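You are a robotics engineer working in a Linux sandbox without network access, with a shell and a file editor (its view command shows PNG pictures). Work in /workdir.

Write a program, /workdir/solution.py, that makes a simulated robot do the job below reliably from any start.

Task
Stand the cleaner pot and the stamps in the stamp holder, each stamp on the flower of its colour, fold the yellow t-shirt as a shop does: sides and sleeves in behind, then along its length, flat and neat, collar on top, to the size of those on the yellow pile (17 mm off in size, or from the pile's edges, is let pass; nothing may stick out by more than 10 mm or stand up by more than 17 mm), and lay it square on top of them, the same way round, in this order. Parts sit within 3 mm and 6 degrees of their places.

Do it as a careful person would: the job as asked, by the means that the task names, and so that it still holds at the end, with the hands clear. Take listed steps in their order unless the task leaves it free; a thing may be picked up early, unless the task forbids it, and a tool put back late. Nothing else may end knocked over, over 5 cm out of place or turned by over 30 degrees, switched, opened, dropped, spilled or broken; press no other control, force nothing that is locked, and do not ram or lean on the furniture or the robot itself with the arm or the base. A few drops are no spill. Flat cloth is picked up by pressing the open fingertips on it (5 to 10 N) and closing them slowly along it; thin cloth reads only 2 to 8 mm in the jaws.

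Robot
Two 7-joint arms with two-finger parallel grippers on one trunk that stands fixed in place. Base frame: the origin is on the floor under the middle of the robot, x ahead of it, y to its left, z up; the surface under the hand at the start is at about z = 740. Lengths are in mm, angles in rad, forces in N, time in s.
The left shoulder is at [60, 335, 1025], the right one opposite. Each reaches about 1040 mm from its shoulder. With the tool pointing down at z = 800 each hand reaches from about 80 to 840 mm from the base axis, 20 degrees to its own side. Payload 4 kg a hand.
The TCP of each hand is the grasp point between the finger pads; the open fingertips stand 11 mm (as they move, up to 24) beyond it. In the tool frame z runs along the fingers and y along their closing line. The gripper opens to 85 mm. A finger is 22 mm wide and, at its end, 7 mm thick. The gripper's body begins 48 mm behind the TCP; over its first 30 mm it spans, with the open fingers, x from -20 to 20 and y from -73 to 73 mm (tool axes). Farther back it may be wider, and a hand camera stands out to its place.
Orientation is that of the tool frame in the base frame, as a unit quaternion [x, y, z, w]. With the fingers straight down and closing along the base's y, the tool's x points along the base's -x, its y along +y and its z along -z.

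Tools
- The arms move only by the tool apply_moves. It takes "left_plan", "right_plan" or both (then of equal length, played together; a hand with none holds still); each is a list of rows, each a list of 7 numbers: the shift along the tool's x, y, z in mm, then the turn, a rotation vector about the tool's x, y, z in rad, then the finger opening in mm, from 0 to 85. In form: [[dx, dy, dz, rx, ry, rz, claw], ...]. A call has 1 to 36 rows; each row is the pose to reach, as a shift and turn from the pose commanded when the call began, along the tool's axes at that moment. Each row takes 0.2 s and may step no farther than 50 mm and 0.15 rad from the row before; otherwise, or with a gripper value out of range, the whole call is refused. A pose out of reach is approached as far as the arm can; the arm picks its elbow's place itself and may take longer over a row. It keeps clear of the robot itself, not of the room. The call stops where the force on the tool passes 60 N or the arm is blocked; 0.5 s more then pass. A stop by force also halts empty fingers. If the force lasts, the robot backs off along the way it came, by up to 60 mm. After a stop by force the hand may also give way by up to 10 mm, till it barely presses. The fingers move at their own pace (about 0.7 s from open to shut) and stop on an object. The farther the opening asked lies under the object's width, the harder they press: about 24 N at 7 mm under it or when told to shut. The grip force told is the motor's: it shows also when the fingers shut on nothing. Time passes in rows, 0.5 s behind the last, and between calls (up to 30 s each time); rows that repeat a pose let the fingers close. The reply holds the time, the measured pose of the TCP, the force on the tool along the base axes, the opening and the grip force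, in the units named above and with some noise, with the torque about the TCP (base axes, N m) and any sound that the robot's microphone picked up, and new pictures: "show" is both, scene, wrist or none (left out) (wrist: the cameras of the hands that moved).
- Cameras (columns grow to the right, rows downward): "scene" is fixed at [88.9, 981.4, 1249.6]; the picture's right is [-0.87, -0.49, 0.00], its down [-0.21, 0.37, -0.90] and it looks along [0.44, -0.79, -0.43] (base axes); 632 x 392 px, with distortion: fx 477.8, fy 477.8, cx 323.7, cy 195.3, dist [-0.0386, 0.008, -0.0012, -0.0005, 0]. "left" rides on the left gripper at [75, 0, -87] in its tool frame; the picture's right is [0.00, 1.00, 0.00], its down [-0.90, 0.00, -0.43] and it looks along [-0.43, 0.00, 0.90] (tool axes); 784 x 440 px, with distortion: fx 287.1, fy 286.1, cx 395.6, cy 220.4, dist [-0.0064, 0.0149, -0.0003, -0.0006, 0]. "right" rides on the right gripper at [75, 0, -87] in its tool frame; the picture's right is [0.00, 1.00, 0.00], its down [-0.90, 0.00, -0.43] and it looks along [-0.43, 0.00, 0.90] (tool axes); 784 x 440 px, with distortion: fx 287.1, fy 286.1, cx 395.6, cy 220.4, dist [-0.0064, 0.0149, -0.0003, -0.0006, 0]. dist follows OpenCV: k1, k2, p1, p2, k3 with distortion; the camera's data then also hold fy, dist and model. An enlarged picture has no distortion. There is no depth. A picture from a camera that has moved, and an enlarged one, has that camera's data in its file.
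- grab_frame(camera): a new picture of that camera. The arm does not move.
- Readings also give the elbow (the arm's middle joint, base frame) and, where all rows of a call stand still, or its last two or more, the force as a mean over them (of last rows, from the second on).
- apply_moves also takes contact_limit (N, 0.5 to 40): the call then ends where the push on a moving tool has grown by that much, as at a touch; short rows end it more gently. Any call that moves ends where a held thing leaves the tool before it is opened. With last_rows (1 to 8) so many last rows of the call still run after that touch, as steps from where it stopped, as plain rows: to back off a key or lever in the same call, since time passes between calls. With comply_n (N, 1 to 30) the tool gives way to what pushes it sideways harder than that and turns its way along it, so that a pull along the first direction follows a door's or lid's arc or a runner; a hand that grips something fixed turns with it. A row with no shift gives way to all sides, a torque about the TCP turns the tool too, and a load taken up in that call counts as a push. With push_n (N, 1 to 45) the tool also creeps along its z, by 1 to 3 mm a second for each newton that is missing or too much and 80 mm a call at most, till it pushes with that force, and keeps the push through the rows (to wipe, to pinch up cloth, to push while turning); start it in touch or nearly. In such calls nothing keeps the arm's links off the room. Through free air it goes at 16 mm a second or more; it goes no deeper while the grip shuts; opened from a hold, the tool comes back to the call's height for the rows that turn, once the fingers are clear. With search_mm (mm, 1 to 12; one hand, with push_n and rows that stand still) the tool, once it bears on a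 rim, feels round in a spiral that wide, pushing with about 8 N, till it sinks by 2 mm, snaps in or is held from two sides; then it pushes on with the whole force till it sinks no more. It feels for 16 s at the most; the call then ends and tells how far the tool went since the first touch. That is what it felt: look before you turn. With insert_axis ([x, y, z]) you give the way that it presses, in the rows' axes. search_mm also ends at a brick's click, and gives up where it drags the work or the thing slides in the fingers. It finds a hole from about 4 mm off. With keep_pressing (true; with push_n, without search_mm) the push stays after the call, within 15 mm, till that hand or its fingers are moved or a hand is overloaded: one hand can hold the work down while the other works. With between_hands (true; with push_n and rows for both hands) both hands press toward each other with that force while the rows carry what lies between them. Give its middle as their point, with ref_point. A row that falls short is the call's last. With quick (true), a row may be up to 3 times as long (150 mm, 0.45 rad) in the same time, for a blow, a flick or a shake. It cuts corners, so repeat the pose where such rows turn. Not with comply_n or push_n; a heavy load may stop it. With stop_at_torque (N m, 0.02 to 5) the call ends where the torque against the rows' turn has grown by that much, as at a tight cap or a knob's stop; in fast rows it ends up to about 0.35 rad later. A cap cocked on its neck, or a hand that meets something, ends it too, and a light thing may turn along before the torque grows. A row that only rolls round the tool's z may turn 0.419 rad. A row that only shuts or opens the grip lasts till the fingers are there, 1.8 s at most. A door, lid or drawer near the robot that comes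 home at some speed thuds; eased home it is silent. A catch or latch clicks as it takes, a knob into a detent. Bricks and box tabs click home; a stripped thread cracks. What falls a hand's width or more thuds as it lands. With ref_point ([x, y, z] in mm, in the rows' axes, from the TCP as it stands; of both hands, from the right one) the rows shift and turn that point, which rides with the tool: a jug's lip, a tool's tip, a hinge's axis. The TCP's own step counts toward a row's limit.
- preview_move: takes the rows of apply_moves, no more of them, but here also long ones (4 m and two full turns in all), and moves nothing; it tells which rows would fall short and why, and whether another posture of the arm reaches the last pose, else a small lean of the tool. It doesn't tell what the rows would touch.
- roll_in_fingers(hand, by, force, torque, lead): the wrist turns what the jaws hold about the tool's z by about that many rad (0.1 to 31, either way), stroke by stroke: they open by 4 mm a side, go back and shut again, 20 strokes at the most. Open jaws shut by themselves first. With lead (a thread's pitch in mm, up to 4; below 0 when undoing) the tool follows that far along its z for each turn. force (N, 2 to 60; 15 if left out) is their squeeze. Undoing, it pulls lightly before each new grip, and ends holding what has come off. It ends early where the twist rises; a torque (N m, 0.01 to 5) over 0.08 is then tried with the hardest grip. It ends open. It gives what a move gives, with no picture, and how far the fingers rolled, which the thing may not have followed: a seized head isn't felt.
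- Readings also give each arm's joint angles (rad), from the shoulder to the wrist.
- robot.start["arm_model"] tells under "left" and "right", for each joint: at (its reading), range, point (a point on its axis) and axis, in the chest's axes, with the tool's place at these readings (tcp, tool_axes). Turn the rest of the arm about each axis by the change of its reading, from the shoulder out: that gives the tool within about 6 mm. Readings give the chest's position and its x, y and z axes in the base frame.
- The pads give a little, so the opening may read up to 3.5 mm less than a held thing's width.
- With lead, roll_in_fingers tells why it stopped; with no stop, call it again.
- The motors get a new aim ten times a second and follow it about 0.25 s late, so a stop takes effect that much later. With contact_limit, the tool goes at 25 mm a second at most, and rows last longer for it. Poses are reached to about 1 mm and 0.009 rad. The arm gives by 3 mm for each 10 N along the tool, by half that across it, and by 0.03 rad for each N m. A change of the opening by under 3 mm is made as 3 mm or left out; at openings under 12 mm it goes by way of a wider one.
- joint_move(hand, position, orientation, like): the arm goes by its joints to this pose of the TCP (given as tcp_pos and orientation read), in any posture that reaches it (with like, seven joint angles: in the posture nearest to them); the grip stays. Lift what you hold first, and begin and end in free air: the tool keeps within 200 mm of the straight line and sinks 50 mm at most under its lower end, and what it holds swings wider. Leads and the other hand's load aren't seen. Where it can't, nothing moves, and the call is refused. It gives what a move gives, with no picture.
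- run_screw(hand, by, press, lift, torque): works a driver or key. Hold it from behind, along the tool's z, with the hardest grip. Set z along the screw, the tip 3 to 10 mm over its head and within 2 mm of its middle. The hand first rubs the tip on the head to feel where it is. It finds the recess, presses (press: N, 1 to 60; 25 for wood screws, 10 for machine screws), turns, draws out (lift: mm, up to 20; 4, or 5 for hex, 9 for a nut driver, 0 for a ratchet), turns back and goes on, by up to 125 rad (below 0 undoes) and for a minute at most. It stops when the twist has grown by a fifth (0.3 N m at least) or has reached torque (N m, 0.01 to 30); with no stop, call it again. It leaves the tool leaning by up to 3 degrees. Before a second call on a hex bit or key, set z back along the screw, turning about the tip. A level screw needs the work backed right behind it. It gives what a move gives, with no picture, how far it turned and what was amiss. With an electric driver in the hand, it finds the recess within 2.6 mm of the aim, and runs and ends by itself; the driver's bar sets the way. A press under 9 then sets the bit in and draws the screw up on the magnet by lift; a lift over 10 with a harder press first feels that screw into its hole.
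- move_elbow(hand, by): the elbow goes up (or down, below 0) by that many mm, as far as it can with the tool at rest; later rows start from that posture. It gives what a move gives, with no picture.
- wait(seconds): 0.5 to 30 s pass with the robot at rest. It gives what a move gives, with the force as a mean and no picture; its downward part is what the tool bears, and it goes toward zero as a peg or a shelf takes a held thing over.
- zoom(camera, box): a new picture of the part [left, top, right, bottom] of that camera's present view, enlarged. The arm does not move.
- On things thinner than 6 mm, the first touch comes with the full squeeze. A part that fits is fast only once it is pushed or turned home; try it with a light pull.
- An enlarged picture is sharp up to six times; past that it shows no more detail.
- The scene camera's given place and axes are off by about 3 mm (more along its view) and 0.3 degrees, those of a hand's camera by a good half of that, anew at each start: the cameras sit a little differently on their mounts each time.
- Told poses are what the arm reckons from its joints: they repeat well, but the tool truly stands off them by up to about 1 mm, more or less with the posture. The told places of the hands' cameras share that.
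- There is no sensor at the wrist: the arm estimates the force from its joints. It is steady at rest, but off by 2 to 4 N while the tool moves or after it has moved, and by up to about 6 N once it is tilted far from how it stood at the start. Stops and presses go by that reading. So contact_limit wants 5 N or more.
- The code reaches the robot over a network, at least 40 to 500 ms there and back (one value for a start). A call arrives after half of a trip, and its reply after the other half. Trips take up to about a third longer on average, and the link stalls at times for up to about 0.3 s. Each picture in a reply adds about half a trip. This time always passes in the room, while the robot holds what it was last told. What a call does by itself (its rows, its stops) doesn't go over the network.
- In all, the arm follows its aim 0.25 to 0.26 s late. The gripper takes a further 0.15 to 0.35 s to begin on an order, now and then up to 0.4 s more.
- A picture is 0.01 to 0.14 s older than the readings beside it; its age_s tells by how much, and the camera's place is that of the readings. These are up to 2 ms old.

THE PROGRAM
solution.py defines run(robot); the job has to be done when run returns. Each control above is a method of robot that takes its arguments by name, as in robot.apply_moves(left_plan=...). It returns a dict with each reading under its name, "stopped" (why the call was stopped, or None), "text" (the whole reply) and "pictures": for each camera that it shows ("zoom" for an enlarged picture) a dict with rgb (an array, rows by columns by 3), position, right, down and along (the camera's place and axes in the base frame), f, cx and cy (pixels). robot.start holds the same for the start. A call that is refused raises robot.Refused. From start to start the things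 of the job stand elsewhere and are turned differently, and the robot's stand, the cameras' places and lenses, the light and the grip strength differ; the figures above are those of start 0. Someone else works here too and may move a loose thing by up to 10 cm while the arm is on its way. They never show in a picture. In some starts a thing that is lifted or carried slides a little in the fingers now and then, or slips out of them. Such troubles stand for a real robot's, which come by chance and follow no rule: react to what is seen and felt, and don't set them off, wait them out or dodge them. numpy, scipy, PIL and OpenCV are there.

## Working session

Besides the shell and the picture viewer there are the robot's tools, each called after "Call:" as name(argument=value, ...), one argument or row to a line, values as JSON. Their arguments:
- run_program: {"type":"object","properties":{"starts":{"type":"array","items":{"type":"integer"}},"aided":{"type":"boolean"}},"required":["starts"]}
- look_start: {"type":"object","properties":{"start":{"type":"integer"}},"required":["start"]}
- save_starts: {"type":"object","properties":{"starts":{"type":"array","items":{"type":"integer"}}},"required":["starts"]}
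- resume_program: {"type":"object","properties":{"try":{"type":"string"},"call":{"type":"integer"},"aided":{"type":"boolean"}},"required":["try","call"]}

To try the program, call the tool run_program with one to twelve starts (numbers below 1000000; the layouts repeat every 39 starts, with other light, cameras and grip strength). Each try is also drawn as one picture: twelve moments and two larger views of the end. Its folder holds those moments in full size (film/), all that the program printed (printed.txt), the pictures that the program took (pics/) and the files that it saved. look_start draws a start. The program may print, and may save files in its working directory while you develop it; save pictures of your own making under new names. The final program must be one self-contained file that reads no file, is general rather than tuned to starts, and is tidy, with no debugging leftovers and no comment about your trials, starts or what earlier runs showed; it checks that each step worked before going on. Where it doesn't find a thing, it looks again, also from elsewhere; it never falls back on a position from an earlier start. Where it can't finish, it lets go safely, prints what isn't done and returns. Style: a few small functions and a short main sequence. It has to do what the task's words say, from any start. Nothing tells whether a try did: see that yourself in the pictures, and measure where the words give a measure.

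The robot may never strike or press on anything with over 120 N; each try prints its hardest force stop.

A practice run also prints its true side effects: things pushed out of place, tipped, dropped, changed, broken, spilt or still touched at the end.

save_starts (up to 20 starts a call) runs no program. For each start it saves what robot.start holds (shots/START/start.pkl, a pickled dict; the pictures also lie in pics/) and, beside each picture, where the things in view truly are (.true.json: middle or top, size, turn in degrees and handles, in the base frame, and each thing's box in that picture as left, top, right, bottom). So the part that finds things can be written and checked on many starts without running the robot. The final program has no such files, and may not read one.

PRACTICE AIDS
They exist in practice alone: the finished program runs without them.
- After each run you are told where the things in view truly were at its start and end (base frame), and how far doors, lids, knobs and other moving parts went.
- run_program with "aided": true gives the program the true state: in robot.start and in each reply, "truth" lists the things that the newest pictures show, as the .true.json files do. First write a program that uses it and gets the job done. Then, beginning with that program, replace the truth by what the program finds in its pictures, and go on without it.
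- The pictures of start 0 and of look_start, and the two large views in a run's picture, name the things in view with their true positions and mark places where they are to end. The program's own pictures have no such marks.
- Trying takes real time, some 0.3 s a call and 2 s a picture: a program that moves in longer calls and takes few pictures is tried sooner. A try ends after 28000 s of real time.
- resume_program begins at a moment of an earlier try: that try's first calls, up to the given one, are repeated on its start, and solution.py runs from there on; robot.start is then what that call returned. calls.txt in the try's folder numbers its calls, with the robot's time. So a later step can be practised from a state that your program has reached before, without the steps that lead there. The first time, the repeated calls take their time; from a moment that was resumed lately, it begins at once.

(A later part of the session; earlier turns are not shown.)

Call:
run_program(
  starts=[2501,2503,2508,2519,2510,2497,2540,2542,2558,2523,2507,2522],
  aided=true,
)

```text
start 2501: the program ran to its end; ended at 605 s after 288 calls; force stops 0; side effects: none; picture: runs/040_start2501/film.png
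truly, at the start (base frame, mm): red fabric stamp middle [333.0, 562.0, 764.0], turned -87.0 degrees; blue fabric stamp middle [400.0, 339.0, 764.0], turned -100.0 degrees; green fabric stamp middle [307.0, 460.0, 764.0], turned -136.0 degrees; purple fabric stamp middle [502.0, 587.0, 764.0], turned -67.0 degrees; pink fabric stamp middle [317.0, 256.0, 764.0], turned -105.0 degrees; orange fabric stamp middle [371.0, 403.0, 764.0], turned -89.0 degrees; cleaner pot middle [621.0, -222.0, 769.0], turned -86.0 degrees; yellow t-shirt middle [526.0, 51.0, 742.0], its own corners (two of the hem, then the upper outer ends) [[271.0, 179.0, 742.0], [323.0, -150.0, 742.0], [679.0, -180.0, 743.0], [600.0, 318.0, 743.0]], the middle of its top edge [726.0, 83.0, 742.0], 100% lying open; stamp holder middle [571.0, 450.0, 751.0], turned -90.0 degrees; folded yellow t-shirt middle [414.0, -280.0, 771.0], turned -85.0 degrees; leaflet middle [824.0, 478.0, 873.0], turned -98.0 degrees; folded yellow t-shirt middle [416.0, -285.0, 750.0], turned -88.0 degrees
truly, at the end (base frame, mm): red fabric stamp middle [506.0, 508.0, 777.0], turned -90.0 degrees; blue fabric stamp middle [506.0, 451.0, 777.0], turned -90.0 degrees; green fabric stamp middle [505.0, 391.0, 777.0], turned -90.0 degrees; purple fabric stamp middle [571.0, 508.0, 777.0], turned -90.0 degrees; pink fabric stamp middle [572.0, 451.0, 777.0], turned -90.0 degrees; orange fabric stamp middle [571.0, 392.0, 777.0], turned -90.0 degrees; cleaner pot middle [633.0, 450.0, 782.0], turned -41.0 degrees; yellow t-shirt middle [407.0, -278.0, 792.0], its own corners (two of the hem, then the upper outer ends) [[491.0, -234.0, 789.0], [490.0, -308.0, 791.0], [403.0, -256.0, 792.0], [465.0, -312.0, 796.0]], the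 middle of its top edge [524.0, -273.0, 783.0], 29% lying open; stamp holder middle [571.0, 450.0, 751.0], turned -90.0 degrees; folded yellow t-shirt middle [414.0, -280.0, 771.0], turned -85.0 degrees; folded yellow t-shirt middle [416.0, -285.0, 750.0], turned -88.0 degrees

start 2503: the program ran to its end; ended at 682 s after 331 calls; force stops 0; side effects: none; picture: runs/040_start2503/film.png
truly, at the start (base frame, mm): red fabric stamp middle [336.0, 517.0, 764.0], turned -72.0 degrees; blue fabric stamp middle [438.0, 221.0, 764.0], turned -109.0 degrees; green fabric stamp middle [393.0, 336.0, 764.0], turned 149.0 degrees; purple fabric stamp middle [343.0, 450.0, 764.0], turned -69.0 degrees; pink fabric stamp middle [311.0, 360.0, 764.0], turned -115.0 degrees; orange fabric stamp middle [436.0, 451.0, 764.0], turned -160.0 degrees; cleaner pot middle [744.0, -298.0, 769.0], turned -146.0 degrees; yellow t-shirt middle [526.0, 1.0, 742.0], its own corners (two of the hem, then the upper outer ends) [[271.0, 129.0, 742.0], [323.0, -200.0, 742.0], [679.0, -230.0, 743.0], [600.0, 268.0, 743.0]], the middle of its top edge [726.0, 33.0, 742.0], 100% lying open; stamp holder middle [571.0, 400.0, 751.0], turned -90.0 degrees
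truly, at the end (base frame, mm): red fabric stamp middle [506.0, 459.0, 777.0], turned -90.0 degrees; blue fabric stamp middle [506.0, 400.0, 777.0], turned -90.0 degrees; green fabric stamp middle [506.0, 343.0, 777.0], turned 90.0 degrees; purple fabric stamp middle [572.0, 459.0, 777.0], turned -90.0 degrees; pink fabric stamp middle [572.0, 400.0, 777.0], turned -90.0 degrees; orange fabric stamp middle [573.0, 342.0, 777.0], turned -90.0 degrees; cleaner pot middle [633.0, 400.0, 782.0], turned -60.0 degrees; yellow t-shirt middle [490.0, -392.0, 792.0], its own corners (two of the hem, then the upper outer ends) [[541.0, -327.0, 793.0], [574.0, -399.0, 790.0], [509.0, -354.0, 789.0], [552.0, -421.0, 795.0]], the middle of its top edge [601.0, -353.0, 780.0], 31% lying open; folded yellow t-shirt middle [490.0, -391.0, 771.0], turned -71.0 degrees; folded yellow t-shirt middle [492.0, -396.0, 750.0], turned -74.0 degrees; stamp holder middle [571.0, 400.0, 751.0], turned -90.0 degrees

start 2508: the program ran to its end; ended at 607 s after 335 calls; force stops 0; side effects: none; picture: runs/040_start2508/film.png
truly, at the start (base frame, mm): red fabric stamp middle [464.0, 371.0, 764.0], turned -66.0 degrees; blue fabric stamp middle [610.0, 96.0, 764.0], turned -108.0 degrees; green fabric stamp middle [456.0, 277.0, 764.0], turned 168.0 degrees; purple fabric stamp middle [537.0, 344.0, 764.0], turned -127.0 degrees; pink fabric stamp middle [545.0, 129.0, 764.0], turned 82.0 degrees; orange fabric stamp middle [472.0, 121.0, 764.0], turned -124.0 degrees; cleaner pot middle [908.0, -477.0, 769.0], turned -176.0 degrees; yellow t-shirt middle [676.0, -149.0, 742.0], its own corners (two of the hem, then the upper outer ends) [[421.0, -21.0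, 742.0], [473.0, -350.0, 742.0], [829.0, -380.0, 743.0], [750.0, 118.0, 743.0]], the middle of its top edge [876.0, -117.0, 742.0], 100% lying open; stamp holder middle [721.0, 250.0, 751.0], turned -90.0 degrees
truly, at the end (base frame, mm): red fabric stamp middle [655.0, 308.0, 777.0], turned -90.0 degrees; blue fabric stamp middle [654.0, 251.0, 777.0], turned -90.0 degrees; green fabric stamp middle [654.0, 192.0, 777.0], turned 91.0 degrees; purple fabric stamp middle [721.0, 307.0, 777.0], turned -90.0 degrees; pink fabric stamp middle [721.0, 251.0, 777.0], turned 90.0 degrees; orange fabric stamp middle [720.0, 193.0, 777.0], turned -90.0 degrees; cleaner pot middle [781.0, 250.0, 782.0], turned -103.0 degrees; yellow t-shirt middle [616.0, -578.0, 792.0], its own corners (two of the hem, then the upper outer ends) [[678.0, -514.0, 788.0], [699.0, -593.0, 792.0], [618.0, -559.0, 786.0], [674.0, -610.0, 799.0]], the middle of its top edge [729.0, -550.0, 783.0], 30% lying open; folded yellow t-shirt middle [612.0, -564.0, 771.0], turned -68.0 degrees; folded yellow t-shirt middle [615.0, -572.0, 750.0], turned -71.0 degrees

start 2519: the program ran to its end; ended at 467 s after 260 calls; force stops 0; side effects: none; picture: runs/040_start2519/film.png
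truly, at the start (base frame, mm): red fabric stamp middle [536.0, 365.0, 764.0], turned -82.0 degrees; blue fabric stamp middle [565.0, 87.0, 764.0], turned -121.0 degrees; green fabric stamp middle [599.0, 184.0, 764.0], turned -78.0 degrees; purple fabric stamp middle [540.0, 254.0, 764.0], turned -110.0 degrees; pink fabric stamp middle [502.0, 136.0, 764.0], turned -56.0 degrees; orange fabric stamp middle [620.0, 302.0, 764.0], turned -112.0 degrees; cleaner pot middle [769.0, -400.0, 769.0], turned -130.0 degrees; yellow t-shirt middle [726.0, -149.0, 742.0], its own corners (two of the hem, then the upper outer ends) [[471.0, -21.0, 742.0], [523.0, -350.0, 742.0], [879.0, -380.0, 743.0], [800.0, 118.0, 743.0]], the middle of its top edge [926.0, -117.0, 742.0], 100% lying open
truly, at the end (base frame, mm): red fabric stamp middle [704.0, 307.0, 777.0], turned -90.0 degrees; blue fabric stamp middle [704.0, 249.0, 777.0], turned -90.0 degrees; green fabric stamp middle [704.0, 192.0, 777.0], turned -90.0 degrees; purple fabric stamp middle [771.0, 308.0, 777.0], turned -91.0 degrees; pink fabric stamp middle [771.0, 250.0, 777.0], turned -90.0 degrees; orange fabric stamp middle [770.0, 192.0, 777.0], turned -90.0 degrees; cleaner pot middle [832.0, 249.0, 782.0], turned -66.0 degrees; yellow t-shirt middle [652.0, -572.0, 792.0], its own corners (two of the hem, then the upper outer ends) [[707.0, -507.0, 789.0], [722.0, -588.0, 791.0], [677.0, -545.0, 787.0], [710.0, -591.0, 796.0]], the middle of its top edge [748.0, -535.0, 785.0], 31% lying open; folded yellow t-shirt middle [656.0, -569.0, 771.0], turned -75.0 degrees; folded yellow t-shirt middle [658.0, -571.0, 750.0], turned -77.0 degrees

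start 2510: the program ran to its end; ended at 593 s after 278 calls; force stops 0; side effects: none; picture: runs/040_start2510/film.png
truly, at the start (base frame, mm): red fabric stamp middle [415.0, 442.0, 764.0], turned -93.0 degrees; blue fabric stamp middle [608.0, 207.0, 764.0], turned -110.0 degrees; green fabric stamp middle [535.0, 271.0, 764.0], turned -53.0 degrees; purple fabric stamp middle [591.0, 502.0, 764.0], turned -129.0 degrees; pink fabric stamp middle [551.0, 169.0, 764.0], turned -83.0 degrees; orange fabric stamp middle [443.0, 301.0, 764.0], turned -123.0 degrees; cleaner pot middle [736.0, -465.0, 769.0], turned 116.0 degrees; yellow t-shirt middle [626.0, -49.0, 742.0], its own corners (two of the hem, then the upper outer ends) [[371.0, 79.0, 742.0], [423.0, -250.0, 742.0], [779.0, -281.0, 743.0], [700.0, 218.0, 743.0]], the middle of its top edge [826.0, -17.0, 742.0], 100% lying open; stamp holder middle [671.0, 350.0, 751.0], turned -90.0 degrees
truly, at the end (base frame, mm): red fabric stamp middle [605.0, 408.0, 777.0], turned -90.0 degrees; blue fabric stamp middle [606.0, 350.0, 777.0], turned -90.0 degrees; green fabric stamp middle [606.0, 293.0, 777.0], turned -90.0 degrees; purple fabric stamp middle [671.0, 408.0, 777.0], turned -90.0 degrees; pink fabric stamp middle [671.0, 350.0, 777.0], turned -90.0 degrees; orange fabric stamp middle [671.0, 292.0, 777.0], turned -90.0 degrees; cleaner pot middle [733.0, 350.0, 782.0], turned -153.0 degrees; yellow t-shirt middle [533.0, -473.0, 792.0], its own corners (two of the hem, then the upper outer ends) [[616.0, -422.0, 790.0], [615.0, -489.0, 790.0], [552.0, -444.0, 788.0], [579.0, -508.0, 795.0]], the middle of its top edge [645.0, -468.0, 783.0], 28% lying open;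 folded yellow t-shirt middle [534.0, -474.0, 771.0], turned -83.0 degrees; folded yellow t-shirt middle [536.0, -478.0, 750.0], turned -86.0 degrees; stamp holder middle [671.0, 350.0, 751.0], turned -90.0 degrees

start 2497: the program ran to its end; ended at 542 s after 279 calls; force stops 0; side effects: none; picture: runs/040_start2497/film.png
truly, at the start (base frame, mm): red fabric stamp middle [552.0, 621.0, 764.0], turned -97.0 degrees; blue fabric stamp middle [535.0, 309.0, 764.0], turned -13.0 degrees; green fabric stamp middle [416.0, 480.0, 764.0], turned 108.0 degrees; purple fabric stamp middle [510.0, 554.0, 764.0], turned 53.0 degrees; pink fabric stamp middle [425.0, 325.0, 764.0], turned -80.0 degrees; orange fabric stamp middle [438.0, 386.0, 764.0], turned -85.0 degrees; cleaner pot middle [807.0, -294.0, 769.0], turned 95.0 degrees; yellow t-shirt middle [626.0, 51.0, 742.0], its own corners (two of the hem, then the upper outer ends) [[371.0, 179.0, 742.0], [423.0, -150.0, 742.0], [779.0, -180.0, 743.0], [700.0, 318.0, 743.0]], the middle of its top edge [826.0, 83.0, 742.0], 100% lying open; stamp holder middle [671.0, 450.0, 751.0], turned -90.0 degrees
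truly, at the end (base frame, mm): red fabric stamp middle [605.0, 508.0, 777.0], turned -90.0 degrees; blue fabric stamp middle [605.0, 451.0, 777.0], turned -90.0 degrees; green fabric stamp middle [606.0, 393.0, 777.0], turned 90.0 degrees; purple fabric stamp middle [671.0, 508.0, 777.0], turned 90.0 degrees; pink fabric stamp middle [671.0, 450.0, 777.0], turned -90.0 degrees; orange fabric stamp middle [671.0, 392.0, 777.0], turned -90.0 degrees; cleaner pot middle [732.0, 450.0, 782.0], turned 164.0 degrees; yellow t-shirt middle [555.0, -307.0, 792.0], its own corners (two of the hem, then the upper outer ends) [[642.0, -296.0, 788.0], [609.0, -356.0, 792.0], [584.0, -292.0, 786.0], [585.0, -361.0, 796.0]], the middle of its top edge [672.0, -344.0, 780.0], 30% lying open; folded yellow t-shirt middle [558.0, -306.0, 771.0], turned -108.0 degrees; stamp holder middle [671.0, 450.0, 751.0], turned -90.0 degrees; folded yellow t-shirt middle [553.0, -312.0, 750.0], turned -111.0 degrees

start 2540: the program ran to its end; ended at 522 s after 255 calls; force stops 0; side effects: none; picture: runs/040_start2540/film.png
truly, at the start (base frame, mm): red fabric stamp middle [333.0, 562.0, 764.0], turned -87.0 degrees; blue fabric stamp middle [400.0, 339.0, 764.0], turned -100.0 degrees; green fabric stamp middle [307.0, 460.0, 764.0], turned -136.0 degrees; purple fabric stamp middle [502.0, 587.0, 764.0], turned -67.0 degrees; pink fabric stamp middle [317.0, 256.0, 764.0], turned -105.0 degrees; orange fabric stamp middle [371.0, 403.0, 764.0], turned -89.0 degrees; cleaner pot middle [621.0, -222.0, 769.0], turned -86.0 degrees; yellow t-shirt middle [526.0, 51.0, 742.0], its own corners (two of the hem, then the upper outer ends) [[271.0, 179.0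, 742.0], [323.0, -150.0, 742.0], [679.0, -180.0, 743.0], [600.0, 318.0, 743.0]], the middle of its top edge [726.0, 83.0, 742.0], 100% lying open; stamp holder middle [571.0, 450.0, 751.0], turned -90.0 degrees
truly, at the end (base frame, mm): red fabric stamp middle [505.0, 509.0, 777.0], turned -90.0 degrees; blue fabric stamp middle [505.0, 450.0, 777.0], turned -90.0 degrees; green fabric stamp middle [506.0, 392.0, 777.0], turned -90.0 degrees; purple fabric stamp middle [572.0, 507.0, 777.0], turned -90.0 degrees; pink fabric stamp middle [573.0, 450.0, 777.0], turned -90.0 degrees; orange fabric stamp middle [572.0, 392.0, 777.0], turned -90.0 degrees; cleaner pot middle [634.0, 451.0, 782.0], turned -41.0 degrees; yellow t-shirt middle [412.0, -286.0, 792.0], its own corners (two of the hem, then the upper outer ends) [[496.0, -237.0, 789.0], [498.0, -307.0, 793.0], [412.0, -260.0, 786.0], [459.0, -329.0, 797.0]], the middle of its top edge [529.0, -283.0, 782.0], 29% lying open; stamp holder middle [571.0, 450.0, 751.0], turned -90.0 degrees; folded yellow t-shirt middle [414.0, -280.0, 771.0], turned -85.0 degrees; folded yellow t-shirt middle [416.0, -285.0, 750.0], turned -88.0 degrees

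start 2542: the program ran to its end; ended at 491 s after 269 calls; force stops 0; side effects: none; picture: runs/040_start2542/film.png
truly, at the start (base frame, mm): red fabric stamp middle [336.0, 517.0, 764.0], turned -72.0 degrees; blue fabric stamp middle [438.0, 221.0, 764.0], turned -109.0 degrees; green fabric stamp middle [393.0, 336.0, 764.0], turned 149.0 degrees; purple fabric stamp middle [343.0, 450.0, 764.0], turned -69.0 degrees; pink fabric stamp middle [311.0, 360.0, 764.0], turned -115.0 degrees; orange fabric stamp middle [436.0, 451.0, 764.0], turned -160.0 degrees; cleaner pot middle [744.0, -298.0, 769.0], turned -146.0 degrees; yellow t-shirt middle [526.0, 1.0, 742.0], its own corners (two of the hem, then the upper outer ends) [[271.0, 129.0, 742.0], [323.0, -200.0, 742.0], [679.0, -230.0, 743.0], [600.0, 268.0, 743.0]], the middle of its top edge [726.0, 33.0, 742.0], 100% lying open; stamp holder middle [571.0, 400.0, 751.0], turned -90.0 degrees; leaflet middle [878.0, 448.0, 873.0], turned -91.0 degrees
truly, at the end (base frame, mm): red fabric stamp middle [504.0, 457.0, 777.0], turned -90.0 degrees; blue fabric stamp middle [504.0, 401.0, 777.0], turned -90.0 degrees; green fabric stamp middle [504.0, 342.0, 777.0], turned 90.0 degrees; purple fabric stamp middle [571.0, 458.0, 777.0], turned -90.0 degrees; pink fabric stamp middle [570.0, 401.0, 777.0], turned -90.0 degrees; orange fabric stamp middle [570.0, 342.0, 777.0], turned -90.0 degrees; cleaner pot middle [631.0, 401.0, 782.0], turned -58.0 degrees; yellow t-shirt middle [486.0, -398.0, 792.0], its own corners (two of the hem, then the upper outer ends) [[556.0, -322.0, 795.0], [581.0, -397.0, 793.0], [498.0, -348.0, 790.0], [532.0, -444.0, 798.0]], the middle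 of its top edge [589.0, -367.0, 783.0], 29% lying open; folded yellow t-shirt middle [490.0, -391.0, 771.0], turned -71.0 degrees; folded yellow t-shirt middle [492.0, -396.0, 750.0], turned -74.0 degrees; stamp holder middle [569.0, 400.0, 751.0], turned -90.0 degrees

start 2558: the program ran to its end; ended at 556 s after 303 calls; force stops 0; side effects: none; picture: runs/040_start2558/film.png
truly, at the start (base frame, mm): red fabric stamp middle [536.0, 365.0, 764.0], turned -83.0 degrees; blue fabric stamp middle [565.0, 86.0, 764.0], turned -121.0 degrees; green fabric stamp middle [600.0, 184.0, 764.0], turned -78.0 degrees; purple fabric stamp middle [540.0, 253.0, 764.0], turned -110.0 degrees; pink fabric stamp middle [502.0, 136.0, 764.0], turned -56.0 degrees; orange fabric stamp middle [621.0, 302.0, 764.0], turned -112.0 degrees; cleaner pot middle [769.0, -400.0, 769.0], turned -130.0 degrees; yellow t-shirt middle [726.0, -149.0, 742.0], its own corners (two of the hem, then the upper outer ends) [[471.0, -21.0, 742.0], [523.0, -350.0, 742.0], [879.0, -381.0, 743.0], [800.0, 118.0, 743.0]], the middle of its top edge [926.0, -118.0, 742.0], 100% lying open
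truly, at the end (base frame, mm): red fabric stamp middle [705.0, 309.0, 777.0], turned -89.0 degrees; blue fabric stamp middle [706.0, 251.0, 777.0], turned -90.0 degrees; green fabric stamp middle [705.0, 192.0, 777.0], turned -89.0 degrees; purple fabric stamp middle [771.0, 309.0, 777.0], turned -90.0 degrees; pink fabric stamp middle [771.0, 251.0, 777.0], turned -90.0 degrees; orange fabric stamp middle [771.0, 193.0, 777.0], turned -90.0 degrees; cleaner pot middle [833.0, 251.0, 782.0], turned -65.0 degrees; yellow t-shirt middle [644.0, -580.0, 792.0], its own corners (two of the hem, then the upper outer ends) [[716.0, -504.0, 788.0], [741.0, -596.0, 790.0], [645.0, -553.0, 786.0], [696.0, -607.0, 798.0]], the middle of its top edge [752.0, -549.0, 783.0], 30% lying open; folded yellow t-shirt middle [656.0, -569.0, 771.0], turned -75.0 degrees; folded yellow t-shirt middle [658.0, -571.0, 750.0], turned -77.0 degrees

start 2523: the program ran to its end; ended at 471 s after 250 calls; force stops 0; side effects: none; picture: runs/040_start2523/film.png
truly, at the start (base frame, mm): red fabric stamp middle [409.0, 368.0, 764.0], turned -95.0 degrees; blue fabric stamp middle [593.0, 109.0, 764.0], turned -2.0 degrees; green fabric stamp middle [410.0, 286.0, 764.0], turned 148.0 degrees; purple fabric stamp middle [594.0, 399.0, 764.0], turned -85.0 degrees; pink fabric stamp middle [398.0, 151.0, 764.0], turned -22.0 degrees; orange fabric stamp middle [533.0, 261.0, 764.0], turned -65.0 degrees; cleaner pot middle [865.0, -454.0, 769.0], turned 108.0 degrees; yellow t-shirt middle [626.0, -149.0, 742.0], its own corners (two of the hem, then the upper outer ends) [[371.0, -21.0, 742.0], [423.0, -350.0, 742.0], [779.0, -381.0, 743.0], [700.0,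 118.0, 743.0]], the middle of its top edge [826.0, -117.0, 742.0], 100% lying open; stamp holder middle [671.0, 250.0, 751.0], turned -90.0 degrees
truly, at the end (base frame, mm): red fabric stamp middle [605.0, 309.0, 777.0], turned -90.0 degrees; blue fabric stamp middle [606.0, 249.0, 777.0], turned -90.0 degrees; green fabric stamp middle [605.0, 193.0, 777.0], turned 90.0 degrees; purple fabric stamp middle [671.0, 309.0, 777.0], turned -90.0 degrees; pink fabric stamp middle [672.0, 251.0, 777.0], turned -90.0 degrees; orange fabric stamp middle [671.0, 193.0, 777.0], turned -90.0 degrees; cleaner pot middle [733.0, 251.0, 782.0], turned -129.0 degrees; yellow t-shirt middle [569.0, -557.0, 793.0], its own corners (two of the hem, then the upper outer ends) [[664.0, -539.0, 788.0], [638.0, -603.0, 792.0], [593.0, -524.0, 789.0], [604.0, -613.0, 798.0]], the middle of its top edge [675.0, -603.0, 783.0], 29% lying open; folded yellow t-shirt middle [571.0, -553.0, 771.0], turned -108.0 degrees; folded yellow t-shirt middle [566.0, -559.0, 750.0], turned -111.0 degrees

start 2507: the program ran to its end; ended at 486 s after 271 calls; force stops 0; side effects: none; picture: runs/040_start2507/film.png
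truly, at the start (base frame, mm): red fabric stamp middle [349.0, 375.0, 764.0], turned -81.0 degrees; blue fabric stamp middle [471.0, 157.0, 764.0], turned -85.0 degrees; green fabric stamp middle [455.0, 217.0, 764.0], turned -21.0 degrees; purple fabric stamp middle [525.0, 432.0, 764.0], turned -116.0 degrees; pink fabric stamp middle [360.0, 231.0, 764.0], turned -72.0 degrees; orange fabric stamp middle [427.0, 297.0, 764.0], turned -138.0 degrees; cleaner pot middle [694.0, -467.0, 769.0], turned 31.0 degrees; yellow t-shirt middle [576.0, -99.0, 742.0], its own corners (two of the hem, then the upper outer ends) [[321.0, 29.0, 742.0], [373.0, -300.0, 742.0], [729.0, -330.0, 743.0], [650.0, 168.0, 743.0]], the middle of its top edge [776.0, -67.0, 742.0], 100% lying open; stamp holder middle [621.0, 300.0, 751.0], turned -90.0 degrees
truly, at the end (base frame, mm): red fabric stamp middle [556.0, 358.0, 777.0], turned -90.0 degrees; blue fabric stamp middle [556.0, 301.0, 777.0], turned -90.0 degrees; green fabric stamp middle [555.0, 243.0, 777.0], turned -90.0 degrees; purple fabric stamp middle [623.0, 359.0, 777.0], turned -90.0 degrees; pink fabric stamp middle [622.0, 300.0, 777.0], turned -90.0 degrees; orange fabric stamp middle [623.0, 241.0, 777.0], turned -91.0 degrees; cleaner pot middle [684.0, 300.0, 782.0], turned 133.0 degrees; yellow t-shirt middle [500.0, -545.0, 792.0], its own corners (two of the hem, then the upper outer ends) [[599.0, -542.0, 790.0], [558.0, -609.0, 791.0], [490.0, -542.0, 793.0], [531.0, -596.0, 796.0]], the middle of its top edge [612.0, -588.0, 777.0], 30% lying open; folded yellow t-shirt middle [499.0, -545.0, 771.0], turned -112.0 degrees; folded yellow t-shirt middle [493.0, -548.0, 750.0], turned -115.0 degrees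; stamp holder middle [621.0, 300.0, 751.0], turned -90.0 degrees

start 2522: the program ran to its end; ended at 446 s after 257 calls; force stops 0; side effects: none; picture: runs/040_start2522/film.png
truly, at the start (base frame, mm): red fabric stamp middle [304.0, 340.0, 764.0], turned -99.0 degrees; blue fabric stamp middle [324.0, 111.0, 764.0], turned -115.0 degrees; green fabric stamp middle [320.0, 259.0, 764.0], turned 100.0 degrees; purple fabric stamp middle [391.0, 331.0, 764.0], turned -127.0 degrees; pink fabric stamp middle [338.0, 189.0, 764.0], turned -89.0 degrees; orange fabric stamp middle [405.0, 170.0, 764.0], turned -125.0 degrees; cleaner pot middle [737.0, -404.0, 769.0], turned -86.0 degrees; yellow t-shirt middle [526.0, -149.0, 742.0], its own corners (two of the hem, then the upper outer ends) [[271.0, -21.0, 742.0], [323.0, -350.0, 742.0], [679.0, -380.0, 743.0], [600.0, 118.0, 743.0]], the middle of its top edge [726.0, -117.0, 742.0], 100% lying open; stamp holder middle [571.0, 250.0, 751.0], turned -90.0 degrees; leaflet middle [813.0, 281.0, 873.0], turned -95.0 degrees; folded yellow t-shirt middle [427.0, -479.0, 771.0], turned -99.0 degrees; folded yellow t-shirt middle [424.0, -492.0, 750.0], turned -102.0 degrees
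truly, at the end (base frame, mm): red fabric stamp middle [507.0, 309.0, 777.0], turned -90.0 degrees; blue fabric stamp middle [505.0, 251.0, 777.0], turned -90.0 degrees; green fabric stamp middle [506.0, 192.0, 777.0], turned 92.0 degrees; purple fabric stamp middle [572.0, 309.0, 777.0], turned -90.0 degrees; pink fabric stamp middle [573.0, 251.0, 777.0], turned -90.0 degrees; orange fabric stamp middle [572.0, 191.0, 784.0], turned -84.0 degrees; cleaner pot middle [633.0, 250.0, 782.0], turned 9.0 degrees; yellow t-shirt middle [419.0, -479.0, 793.0], its own corners (two of the hem, then the upper outer ends) [[511.0, -448.0, 790.0], [485.0, -512.0, 790.0], [459.0, -453.0, 787.0], [448.0, -522.0, 796.0]], the middle of its top edge [535.0, -494.0, 783.0], 30% lying open; folded yellow t-shirt middle [427.0, -479.0, 771.0], turned -99.0 degrees; folded yellow t-shirt middle [424.0, -492.0, 750.0], turned -102.0 degrees; stamp holder middle [571.0, 250.0, 751.0], turned -90.0 degrees
```

```bash
cd /workdir && grep -v "holds\|follow" runs/040_start2522/log.txt | cut -c1-230 | sed -n 1,70p; cat dev/task1.py
```

```text
layout 26 {}
[18s 15r #6] search  -> P(570.0,250.7,740,0.0) 
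[20s 20r #8] refit  -> True ('P(570.0,251.8,740,-0.1)', 0.0, [[571.0, 250.0, 751.0], -90.0, 0])
[22s 23r #10] refit  -> True ('P(570.0,251.8,740,-0.1)', np.float64(-0.2), [[571.0, 250.0, 751.0], -90.0, 0])
[22s 23r #10] lacks  -> (pot purple pink orange red blue green) 
[27s 28r #13] search  -> P(734.0,-401.3,740,0.0) 
[30s 31r #15] search  -> P(390.0,52.8,740,0.0) 
[35s 37r #17] fit  -> P(735.6,-403.1,740,2.6) ('pot', [[737.0, -404.0, 769.0], -86.0, 0])
[36s 39r #19] fit  -> P(735.7,-403.3,740,-1.3) ('pot', [[737.0, -404.0, 769.0], -86.0, 0])
[41s 47r #23] held_place  -> P(735.8,-402.5,818,-5.3) 
[50s 55r #27] lower  -> 0.10 (array([ 0.1,  0.5,  0.1, -0.1,  0. ,  0.1]), 40.0)
[52s 57r #28] bring_nearer  -> P(390.0,52.8,740,0.0) 
[59s 66r #31] refit  -> True ('P(569.9,252.1,740,-0.1)', np.float64(-0.2), [[571.0, 250.0, 751.0], -90.0, 0])
[59s 66r #31] lacks  -> (pot purple pink orange red blue green) 
[61s 69r #33] fit  -> P(392.7,54.8,740,-4.8) ('pot', [[392.0, 53.0, 769.0], -31.0, 0])
[63s 72r #35] fit  -> P(392.4,54.7,740,-35.6) ('pot', [[392.0, 53.0, 769.0], -31.0, 0])
[68s 79r #39] held_place  -> P(394.3,57.0,818,-40.7) 
[70s 86r #41] refit  -> True ('P(569.8,251.5,740,-0.2)', np.float64(-0.2), [[571.0, 250.0, 751.0], -90.0, 0])
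[76s 92r #44] lower  -> -0.30 (array([ 0.2,  0.2, -0.3, -0.1,  0.2,  0. ]), 39.5)
[78s 94r #45] insert  -> True 
[80s 97r #47] refit  -> True ('P(570.1,251.9,740,-0.2)', np.float64(-0.2), [[571.0, 250.0, 751.0], -90.0, 0])
[80s 97r #47] lacks  -> (purple pink orange red blue green) 
[83s 101r #49] search  -> P(388.0,333.6,740,0.0) 
[85s 106r #51] fit  -> P(390.1,333.1,740,-36.6) ('purple', [[391.0, 331.0, 764.0], -127.0, 0])
[87s 109r #53] fit  -> P(391.6,333.0,740,-36.6) ('purple', [[391.0, 331.0, 764.0], -127.0, 0])
[92s 117r #57] held_place  -> P(393.4,334.8,818,-36.8) 
[94s 121r #59] refit  -> True ('P(570.1,251.9,740,-0.2)', np.float64(-0.2), [[571.0, 250.0, 751.0], -90.0, 0])
[100s 127r #62] lower  -> -0.60 (array([ 0.3, -0.4, -0.6, -0.2,  0. , -0.2]), 23.7)
[102s 130r #63] insert  -> True 
[104s 134r #65] refit  -> True ('P(569.4,251.9,740,-0.1)', np.float64(-0.2), [[571.0, 250.0, 751.0], -90.0, 0])
[104s 134r #65] lacks  -> (pink orange red blue green) 
[107s 139r #67] search  -> P(336.0,189.3,740,0.0) 
[110s 143r #69] fit  -> P(337.0,190.6,740,0.5) ('pink', [[338.0, 189.0, 764.0], -89.0, 0])
[112s 146r #71] fit  -> P(336.8,190.7,740,0.6) ('pink', [[338.0, 189.0, 764.0], -89.0, 0])
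[117s 152r #75] held_place  -> P(336.1,192.4,818,0.5) 
[119s 157r #77] refit  -> True ('P(570.4,251.7,740,-0.2)', np.float64(-0.2), [[571.0, 250.0, 751.0], -90.0, 0])
[124s 165r #80] lower  -> -0.40 (array([ 0.3, -0.3, -0.4, -0. ,  0.3, -0. ]), 23.7)
[126s 167r #81] insert  -> True 
[128s 172r #83] refit  -> True ('P(569.3,252.0,740,-0.0)', np.float64(-0.2), [[571.0, 250.0, 751.0], -90.0, 0])
[128s 172r #83] lacks  -> (orange red blue green) 
[131s 175r #85] search  -> P(404.0,170.9,740,0.0) 
[134s 179r #87] fit  -> P(403.9,171.7,740,145.5) ('orange', [[405.0, 170.0, 764.0], -125.0, 0])
[136s 182r #89] fit  -> P(405.7,172.3,740,-34.6) ('orange', [[405.0, 170.0, 764.0], -125.0, 0])
[141s 190r #93] held_place  -> P(406.3,174.4,817,-33.9) 
[143s 195r #95] refit  -> True ('P(570.4,251.9,740,-0.2)', np.float64(-0.2), [[571.0, 250.0, 751.0], -90.0, 0])
[148s 201r #98] lower  -> 7.00 (array([ 0.6,  0.3,  7. ,  0. ,  0.1, -0.1]), 23.7)
[152s 205r #101] lower  -> 6.90 (array([-0.4, -0.5,  6.9, -0.3, -0.4,  0.4]), 23.7)
[156s 210r #104] lower  -> 6.50 (array([ 0. ,  0.5,  6.5,  0. ,  0.1, -0.1]), 23.7)
[161s 217r #107] lower  -> 4.00 (array([ 0.3, -0.2,  4. ,  0.3, -0.4, -0.1]), 23.1)
[163s 220r #108] insert  -> True 
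[165s 224r #110] refit  -> True ('P(569.6,251.7,740,-0.2)', np.float64(-0.2), [[571.0, 250.0, 751.0], -90.0, 0])
[165s 224r #110] lacks  -> (red blue green) 
[168s 228r #112] search  -> P(302.0,342.3,740,0.0) 
[170s 232r #114] fit  -> P(303.0,341.6,740,-8.8) ('red', [[304.0, 340.0, 764.0], -99.0, 0])
[172s 236r #116] fit  -> P(303.7,341.5,740,-8.8) ('red', [[304.0, 340.0, 764.0], -99.0, 0])
[176s 243r #120] held_place  -> P(302.7,343.7,818,-8.7) 
[179s 247r #122] refit  -> True ('P(570.6,251.6,740,-0.1)', np.float64(-0.2), [[571.0, 250.0, 751.0], -90.0, 0])
[184s 253r #125] lower  -> -0.70 (array([ 0.4,  0.1, -0.7,  0.2, -0. ,  0.1]), 23.7)
[186s 255r #126] insert  -> True 
[189s 258r #128] refit  -> True ('P(570.4,251.9,740,-0.1)', np.float64(-0.2), [[571.0, 250.0, 751.0], -90.0, 0])
[189s 258r #128] lacks  -> (blue green) 
[191s 263r #130] search  -> P(320.0,111.4,740,0.0) 
[194s 268r #132] fit  -> P(322.8,113.1,740,-24.5) ('blue', [[324.0, 111.0, 764.0], -115.0, 0])
[196s 272r #134] fit  -> P(323.6,113.3,740,-24.6) ('blue', [[324.0, 111.0, 764.0], -115.0, 0])
[201s 278r #138] held_place  -> P(324.8,114.9,818,-23.8) 
[203s 282r #140] refit  -> True ('P(570.4,251.2,740,-0.2)', np.float64(-0.2), [[571.0, 250.0, 751.0], -90.0, 0])
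[209s 289r #143] lower  -> -0.20 (array([ 0.2,  0.3, -0.2,  0. ,  0.1,  0. ]), 23.7)
[211s 291r #144] insert  -> True 
[213s 295r #146] refit  -> True ('P(570.1,251.8,740,-0.2)', np.float64(-0.2), [[571.0, 250.0, 751.0], -90.0, 0])
[213s 295r #146] lacks  -> (green) 


# ---------------------------------------------------------------- filling the holder

LIFT = 78


class Thing:
    """The pot or a stamp: its height, where it is gripped, how wide it is there, and where it was last seen."""

    def __init__(self, name):
        self.name, self.is_pot = name, name == "pot"
        self.place, self.sank_in, self.searches = None, False, count()
        self.solid, self.top, self.waist, self.width = (POT, 58, 44, 40.5) if self.is_pot else (BLOCK, 48, 35, 23.7)
        self.label, self.ahead = ("cleaner pot", 70) if self.is_pot else (name + " stamp", -130)

    def grip(self, place, lean, height=None, depth=12):
        point, opening = place(z=self.waist if height is None else height), self.width + (30 if self.is_pot else 22)
        return backed(pose(point, place.angle + 180, opening, lean * heading(place.angle)), -depth)

    def turns(self, arm, place):
        """The ways round in which the thing may stand at a place, the handiest first."""
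        ahead = bearing(place.origin - arm.shoulder)
        angles = ahead + np.array([0, 30, -30, 60, -60]) if self.is_pot else [wrap(place.angle, 180)]
        return [Place(place.origin, a) for a in angles]

    def plan(self, arm, sources, targets):
        """The least lean of the hand with which it reaches both a source and a target: strain, lean, source, target."""
        def handiest(places, lean):
            strains = [max(0, *(arm.strain(raised(self.grip(p, lean), z)) for z in (0, LIFT))) for p in places]
            return min(strains), places[np.argmin(strains)]
        plans = [(handiest(sources, lean), handiest(targets, lean), lean) for lean in TILTS[:90:3] if lean > -25]
        return min(((max(a[0], b[0]), lean, a[1], b[1]) for a, b, lean in plans), key=lambda plan: plan[0])

    def spot(self, cam, holder):
        """Roughly where the thing is, standing on the table or fallen."""
        standing = spot_pot(cam, holder) if self.is_pot else spot_stamp(cam, self.name, holder)
        return standing or (self.spot_fallen(cam, holder) or [None])[0]

    def spot_fallen(self, cam, holder, near=None):
        """The place of its waist and whether it lies, if it lies on its side or stands on the holder or the t-shirt; else None."""
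        found = []
        for base, lying in ((0, True), (22, True), (3, False), (18, False)):
            height = base + (self.width / 2 if lying else self.top - 5)
            plan = Plan(cam, on_table(near).moved(z=height, turn=-near.angle), (110, 110), 1) if near else whole_table(cam, height, 2)
            on_holder = np.abs(holder.local(plan.place(plan.u, plan.v))).max(-1) < 93
            alone = plan.share(plan.bare | plan.yellow if lying else plan.yellow, disc(30), rim=36) > 0.3
            beside = ~on_holder & alone & (plan.share(plan.table(), disc(20)) > 0.3) & clear_of_prints(plan, holder, self.name)
            score, place = (match_lying if lying else match_standing)(plan, self.name, on_holder if base > 10 else beside)
            found.append((score, place if lying else place.moved(z=self.waist - self.top + 5), lying))
        score, place, lying = best(found)
        return (place, lying) if score > 0.7 else None

    def fit(self, cam, near, rough=False):
        """The exact place in a close picture, or None."""
        if self.is_pot:
            share, place = fit_outline(cam, POT, near, 13 if rough else 8)
        else:
            share, place = fit_stamp(cam, near) if rough else fit_outline(cam, BLOCK, near, 5)
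        return place if share > 0.4 and (self.is_pot or knob_colour(cam, place) == self.name) else None

    def stands_at(self, cam, pocket):
        """Whether its top shows right over the pocket. As glare may hide a knob, the block will do for a stamp felt to sink in."""
        score, top = match_standing(Plan(cam, pocket.moved(z=self.top - 3), (45, 45), 0.5), self.name)
        off = np.hypot(*pocket.local(top()))
        if self.sank_in and not self.is_pot and shows_block(cam, pocket, self.name):
            return score < 0.68 or off < 7
        return score > 0.68 and off < 4.5

    def is_held(self, rig, hand):
        return abs(rig.width(hand) - self.width) < 3.5


class Holder:
    """The stamp holder and which thing belongs in which of its pockets."""

    def __init__(self, rig):
        self.rig = rig
        cam = self.find()
        _, fitted = fit_outline(cam, HOLDER, self.place, 5, any_height=True)
        rig.nearer["left"] += (TABLE - fitted.origin[2]) / cam["along"][2]
        score, colours, self.place = best(read_labels(cam, self.place.moved(turn=a)) for a in (0, 90, 180, -90))
        if score < 0.15:
            raise Undone("the flowers in the stamp holder cannot be made out")
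        self.pockets = dict(zip(map(Thing, ["pot"] + colours), [POT_POCKET] + POCKETS))

    def look(self, reach=6):
        """A close picture of the holder, or None if it is not in its place."""
        self.rig.travel(left=self.rig.arms["left"].viewpoint(self.place(), 290))
        cam = self.rig.look("left", self.place(), 125)
        return cam if self.refit(cam, reach) else None

    def find(self, angle=0.0):
        for _ in range(3):
            rough = self.rig.search(["left"], spot_holder, "stamp holder")
            self.place = Place(rough.origin, angle + wrap(rough.angle - angle, 90))
            if cam := self.look(12):
                return cam
        raise Undone("the stamp holder cannot be made out")

    def refit(self, cam, reach=6):
        share, place = fit_outline(cam, HOLDER, self.place, reach)
        if share > 0.25:
            self.place = place
        return share > 0.25

    def pocket(self, thing):
        return self.place.moved(*self.pockets[thing], POCKET_FLOOR)

    def lacks(self):
        cam = self.look() or self.find(self.place.angle)
        return [thing for thing in self.pockets if not thing.stands_at(cam, self.pocket(thing))]


def carried(p, source, target):
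    """The pose that a hand comes to as what it holds goes from one place to another."""
    turn = Place((0, 0, 0), target.angle - source.angle)
    return pose(target(*source.local(p[:3]), p[2] - source.origin[2]), p[5] + turn.angle, p[6], turn(*p[3:5]))


def held_place(rig, hand, thing, place, p):
    """Where the thing is now, which was at a place when the hand had the pose p."""
    now = rig.at(hand)
    near = Place(now[:3] + (turn_of(now) * turn_of(p).inv()).apply(place.origin - p[:3]), place.angle + now[5] - p[5])
    share, fitted = fit_outline(rig.look(hand, near(z=15), 40), thing.solid, near, 4)
    return fitted if share > 0.15 else near


def lift(rig, hand, thing):
    """Shuts the fingers on a thing and lifts it. Gives the pose of the grip, or None, with the fingers open, if it is not held."""
    opening = rig.claw[hand]
    rig.go({hand: [raised(rig.at(hand), claw=0)] * 2})
    gripped = rig.at(hand)
    if thing.is_held(rig, hand) and rig.go({hand: raised(gripped, LIFT)}) and thing.is_held(rig, hand):
        return gripped
    rig.go({hand: [raised(rig.at(hand), claw=opening)] * 2})
    return None


def pick(rig, hand, thing, targets):
    """Lifts a standing thing. Gives the place where it hangs and the target that suits the grip, or None if it was not there."""
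    arm, above = rig.arms[hand], thing.top - thing.waist + 20
    yaw = 180 + (thing.turns(arm, thing.place)[0].angle if thing.is_pot else 0)
    rig.travel(**{hand: arm.eased(pose(thing.place(z=thing.top + 55), yaw, 85))})
    place = thing.fit(rig.look(hand, thing.place(z=25), 60), thing.place, rough=True)
    if place is None:
        return None
    _, lean, source, target = thing.plan(arm, thing.turns(arm, place), targets)
    rig.go({hand: [raised(thing.grip(source, lean), z) for z in (LIFT, above + 4)]})
    place = thing.fit(rig.look(hand, source(z=25), 50), source)
    if place is None:
        return None
    place = Place(place.origin, source.angle if thing.is_pot else place.angle)
    grip = thing.grip(place, lean)
    if not rig.go({hand: [raised(grip, above), grip]}, contact_limit=12) or (gripped := lift(rig, hand, thing)) is None:
        return None
    held = held_place(rig, hand, thing, place, gripped)
    return Place(held.origin, place.angle if thing.is_pot else held.angle), target


def lower(rig, hand, p, above):
    """Lowers a hand gently till what it holds touches. Gives how far above the pose that was."""
    rig.go({hand: [raised(rig.at(hand), 5), raised(p, above), raised(p, above)]})
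    rig.go({hand: raised(p, above)})
    rig.go({hand: raised(p, -3)}, step=1.5, contact_limit=6)
    return rig.at(hand)[2] - p[2]


def seat(rig, thing, p):
    """Lowers a thing into its pocket; where it rests on the rim, tries a little to each side."""
    for shift in (0, (-1.2, 0, 0), (0, -1.2, 0), (0, 1.2, 0), (1.2, 0, 0)):
        above = lower(rig, "left", moved(p, shift), 14)
        if above < 4 or above > 11:
            break
    return above < 4 and thing.is_held(rig, "left")


def release(rig, hand, thing):
    p = raised(rig.at(hand), claw=thing.width + (20 if thing.is_pot else 12))
    rig.go({hand: [p, p, raised(p, 45), rig.arms[hand].eased(raised(p, LIFT))]})


def set_down(rig, hand, thing, p):
    """Puts a thing on the table with the hand in the pose p. False if it was lost on the way."""
    rig.travel(**{hand: raised(p, LIFT, 0)})
    held = thing.is_held(rig, hand)
    if held:
        lower(rig, hand, raised(p, claw=0), 12)
    release(rig, hand, thing)
    return held


def bring_nearer(rig, thing, holder):
    """The right hand puts a thing on a patch that the left one reaches too. Gives that place, or None."""
    shoulders, first = [a.shoulder for a in rig.arms.values()], (holder.place(-170)[0], 40, 540)
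    patch = rig.search(["right"], lambda cam: spot_shared_patch(cam, shoulders, holder.place), "room for the " + thing.label, first)
    picked = pick(rig, "right", thing, thing.turns(rig.arms["right"], patch))
    return patch if picked and set_down(rig, "right", thing, carried(rig.at("right"), *picked)) else None


def insert(rig, thing, holder):
    """The left hand takes a thing to its pocket; if it does not sink in there, it is put back. False if it was not found standing."""
    picked = pick(rig, "left", thing, [holder.pocket(thing)])
    if picked is None:
        return False
    held, lifted = picked[0], rig.at("left")
    rig.travel(left=raised(carried(lifted, held, holder.pocket(thing)), LIFT - POCKET_FLOOR))
    ready = thing.is_held(rig, "left") and holder.refit(rig.look("left"))
    thing.sank_in = ready and seat(rig, thing, carried(lifted, held, holder.pocket(thing)))
    if thing.sank_in:
        release(rig, "left", thing)
    elif not set_down(rig, "left", thing, raised(lifted, -LIFT)):
        thing.place = None
    return True


def reach_round(rig, hand, p):
    """Lowers the open fingers round a thing. False if they land on something."""
    rig.travel(**{hand: raised(p, LIFT)})
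    rig.go({hand: raised(p, 45)})
    rig.go({hand: p}, contact_limit=10)
    return rig.at(hand)[2] < p[2] + 8


def drag(rig, hand, p, by, force):
    """Slides what lies under the fingertips along the table."""
    rig.travel(**{hand: raised(p, 20)})
    rig.go({hand: [p] * 9 + [moved(p, by)]}, step=14, push_n=force)
    rig.go({hand: raised(rig.at(hand), 60)})


def rescue_moves(arm, thing, waist, lying, room):
    """Pairs of a grip and a set-down: one takes a fallen thing to the room; if it lies, one more turns it upright by 90 degrees."""
    turns, depth, height = np.arange(-180, 181, 20), thing.width / 4, thing.width / 2 if lying else thing.waist
    start = arm.easiest(arm.eased(thing.grip(Place(waist(), wrap(waist.angle, 180) + a), 0, 0, depth)) for a in (0, -180, 180))
    ways = [(carried(start, waist, room.moved(z=height, turn=waist.angle + a)),
             thing.grip(room.moved(turn=wrap(waist.angle + a)), -30, height, depth)) for a in turns]
    end, again = min(ways, key=lambda way: max(arm.strain(raised(p, LIFT)) for p in way))
    upright = min((thing.grip(room.moved(turn=a), 60, depth=depth) for a in turns), key=lambda p: arm.strain(raised(p, LIFT)))
    return [(start, end), (again, upright)] if lying else [(start, end)]


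def rescue(rig, hand, thing, holder):
    """Stands a fallen thing on a roomy patch of table, or first draws it clear if it is hemmed in. Gives its place, or None."""
    arm, waist = rig.arms[hand], thing.place
    for distance in (320, 220):
        cam = rig.view(hand, waist(), distance)
        fallen = thing.spot_fallen(cam, holder, waist)
        if fallen is None:
            return None
        waist, lying = fallen
    room = rig.search([hand], lambda cam: spot_room(cam, arm.shoulder), "room for the " + thing.label, (560, 540, 520))
    for i, (source, target) in enumerate(rescue_moves(arm, thing, waist, lying, room)):
        if not reach_round(rig, hand, source) and lying and i == 0:
            on_top = arm.eased(pose(waist(z=thing.width / 2 + 2), 180, 0))
            drag(rig, hand, on_top, spot_clearing(cam, waist)() - on_table(waist)(), 9)
            return on_table(waist)
        if lift(rig, hand, thing) is None or not set_down(rig, hand, thing, target):
            return None
    return room


def advance(rig, thing, holder):
    """Takes a thing one step toward its pocket. Gives its new place on the table, if that is known."""
    if thing.place is None:
        hands, first = HANDS[::-1] if thing.is_pot else HANDS, (holder.place(thing.ahead)[0], 335, 540)
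        thing.place = on_table(rig.search(hands, lambda cam: thing.spot(cam, holder.place), thing.label, first, next(thing.searches)))
    away = {hand: np.linalg.norm((thing.place.origin - arm.shoulder)[:2]) for hand, arm in rig.arms.items()}
    thing.sank_in = False
    if away["left"] > 870:
        return bring_nearer(rig, thing, holder) or rescue(rig, "right", thing, holder.place)
    return thing.place if insert(rig, thing, holder) else rescue(rig, min(away, key=away.get), thing, holder.place)


def fill_holder(rig, holder):
    tries = Counter()
    while lacking := holder.lacks():
        thing = lacking[0]
        tries[thing] += 1
        if tries[thing] > 14:
            raise Undone(f"the {thing.label} cannot be put in its pocket")
        thing.place = advance(rig, thing, holder)
```

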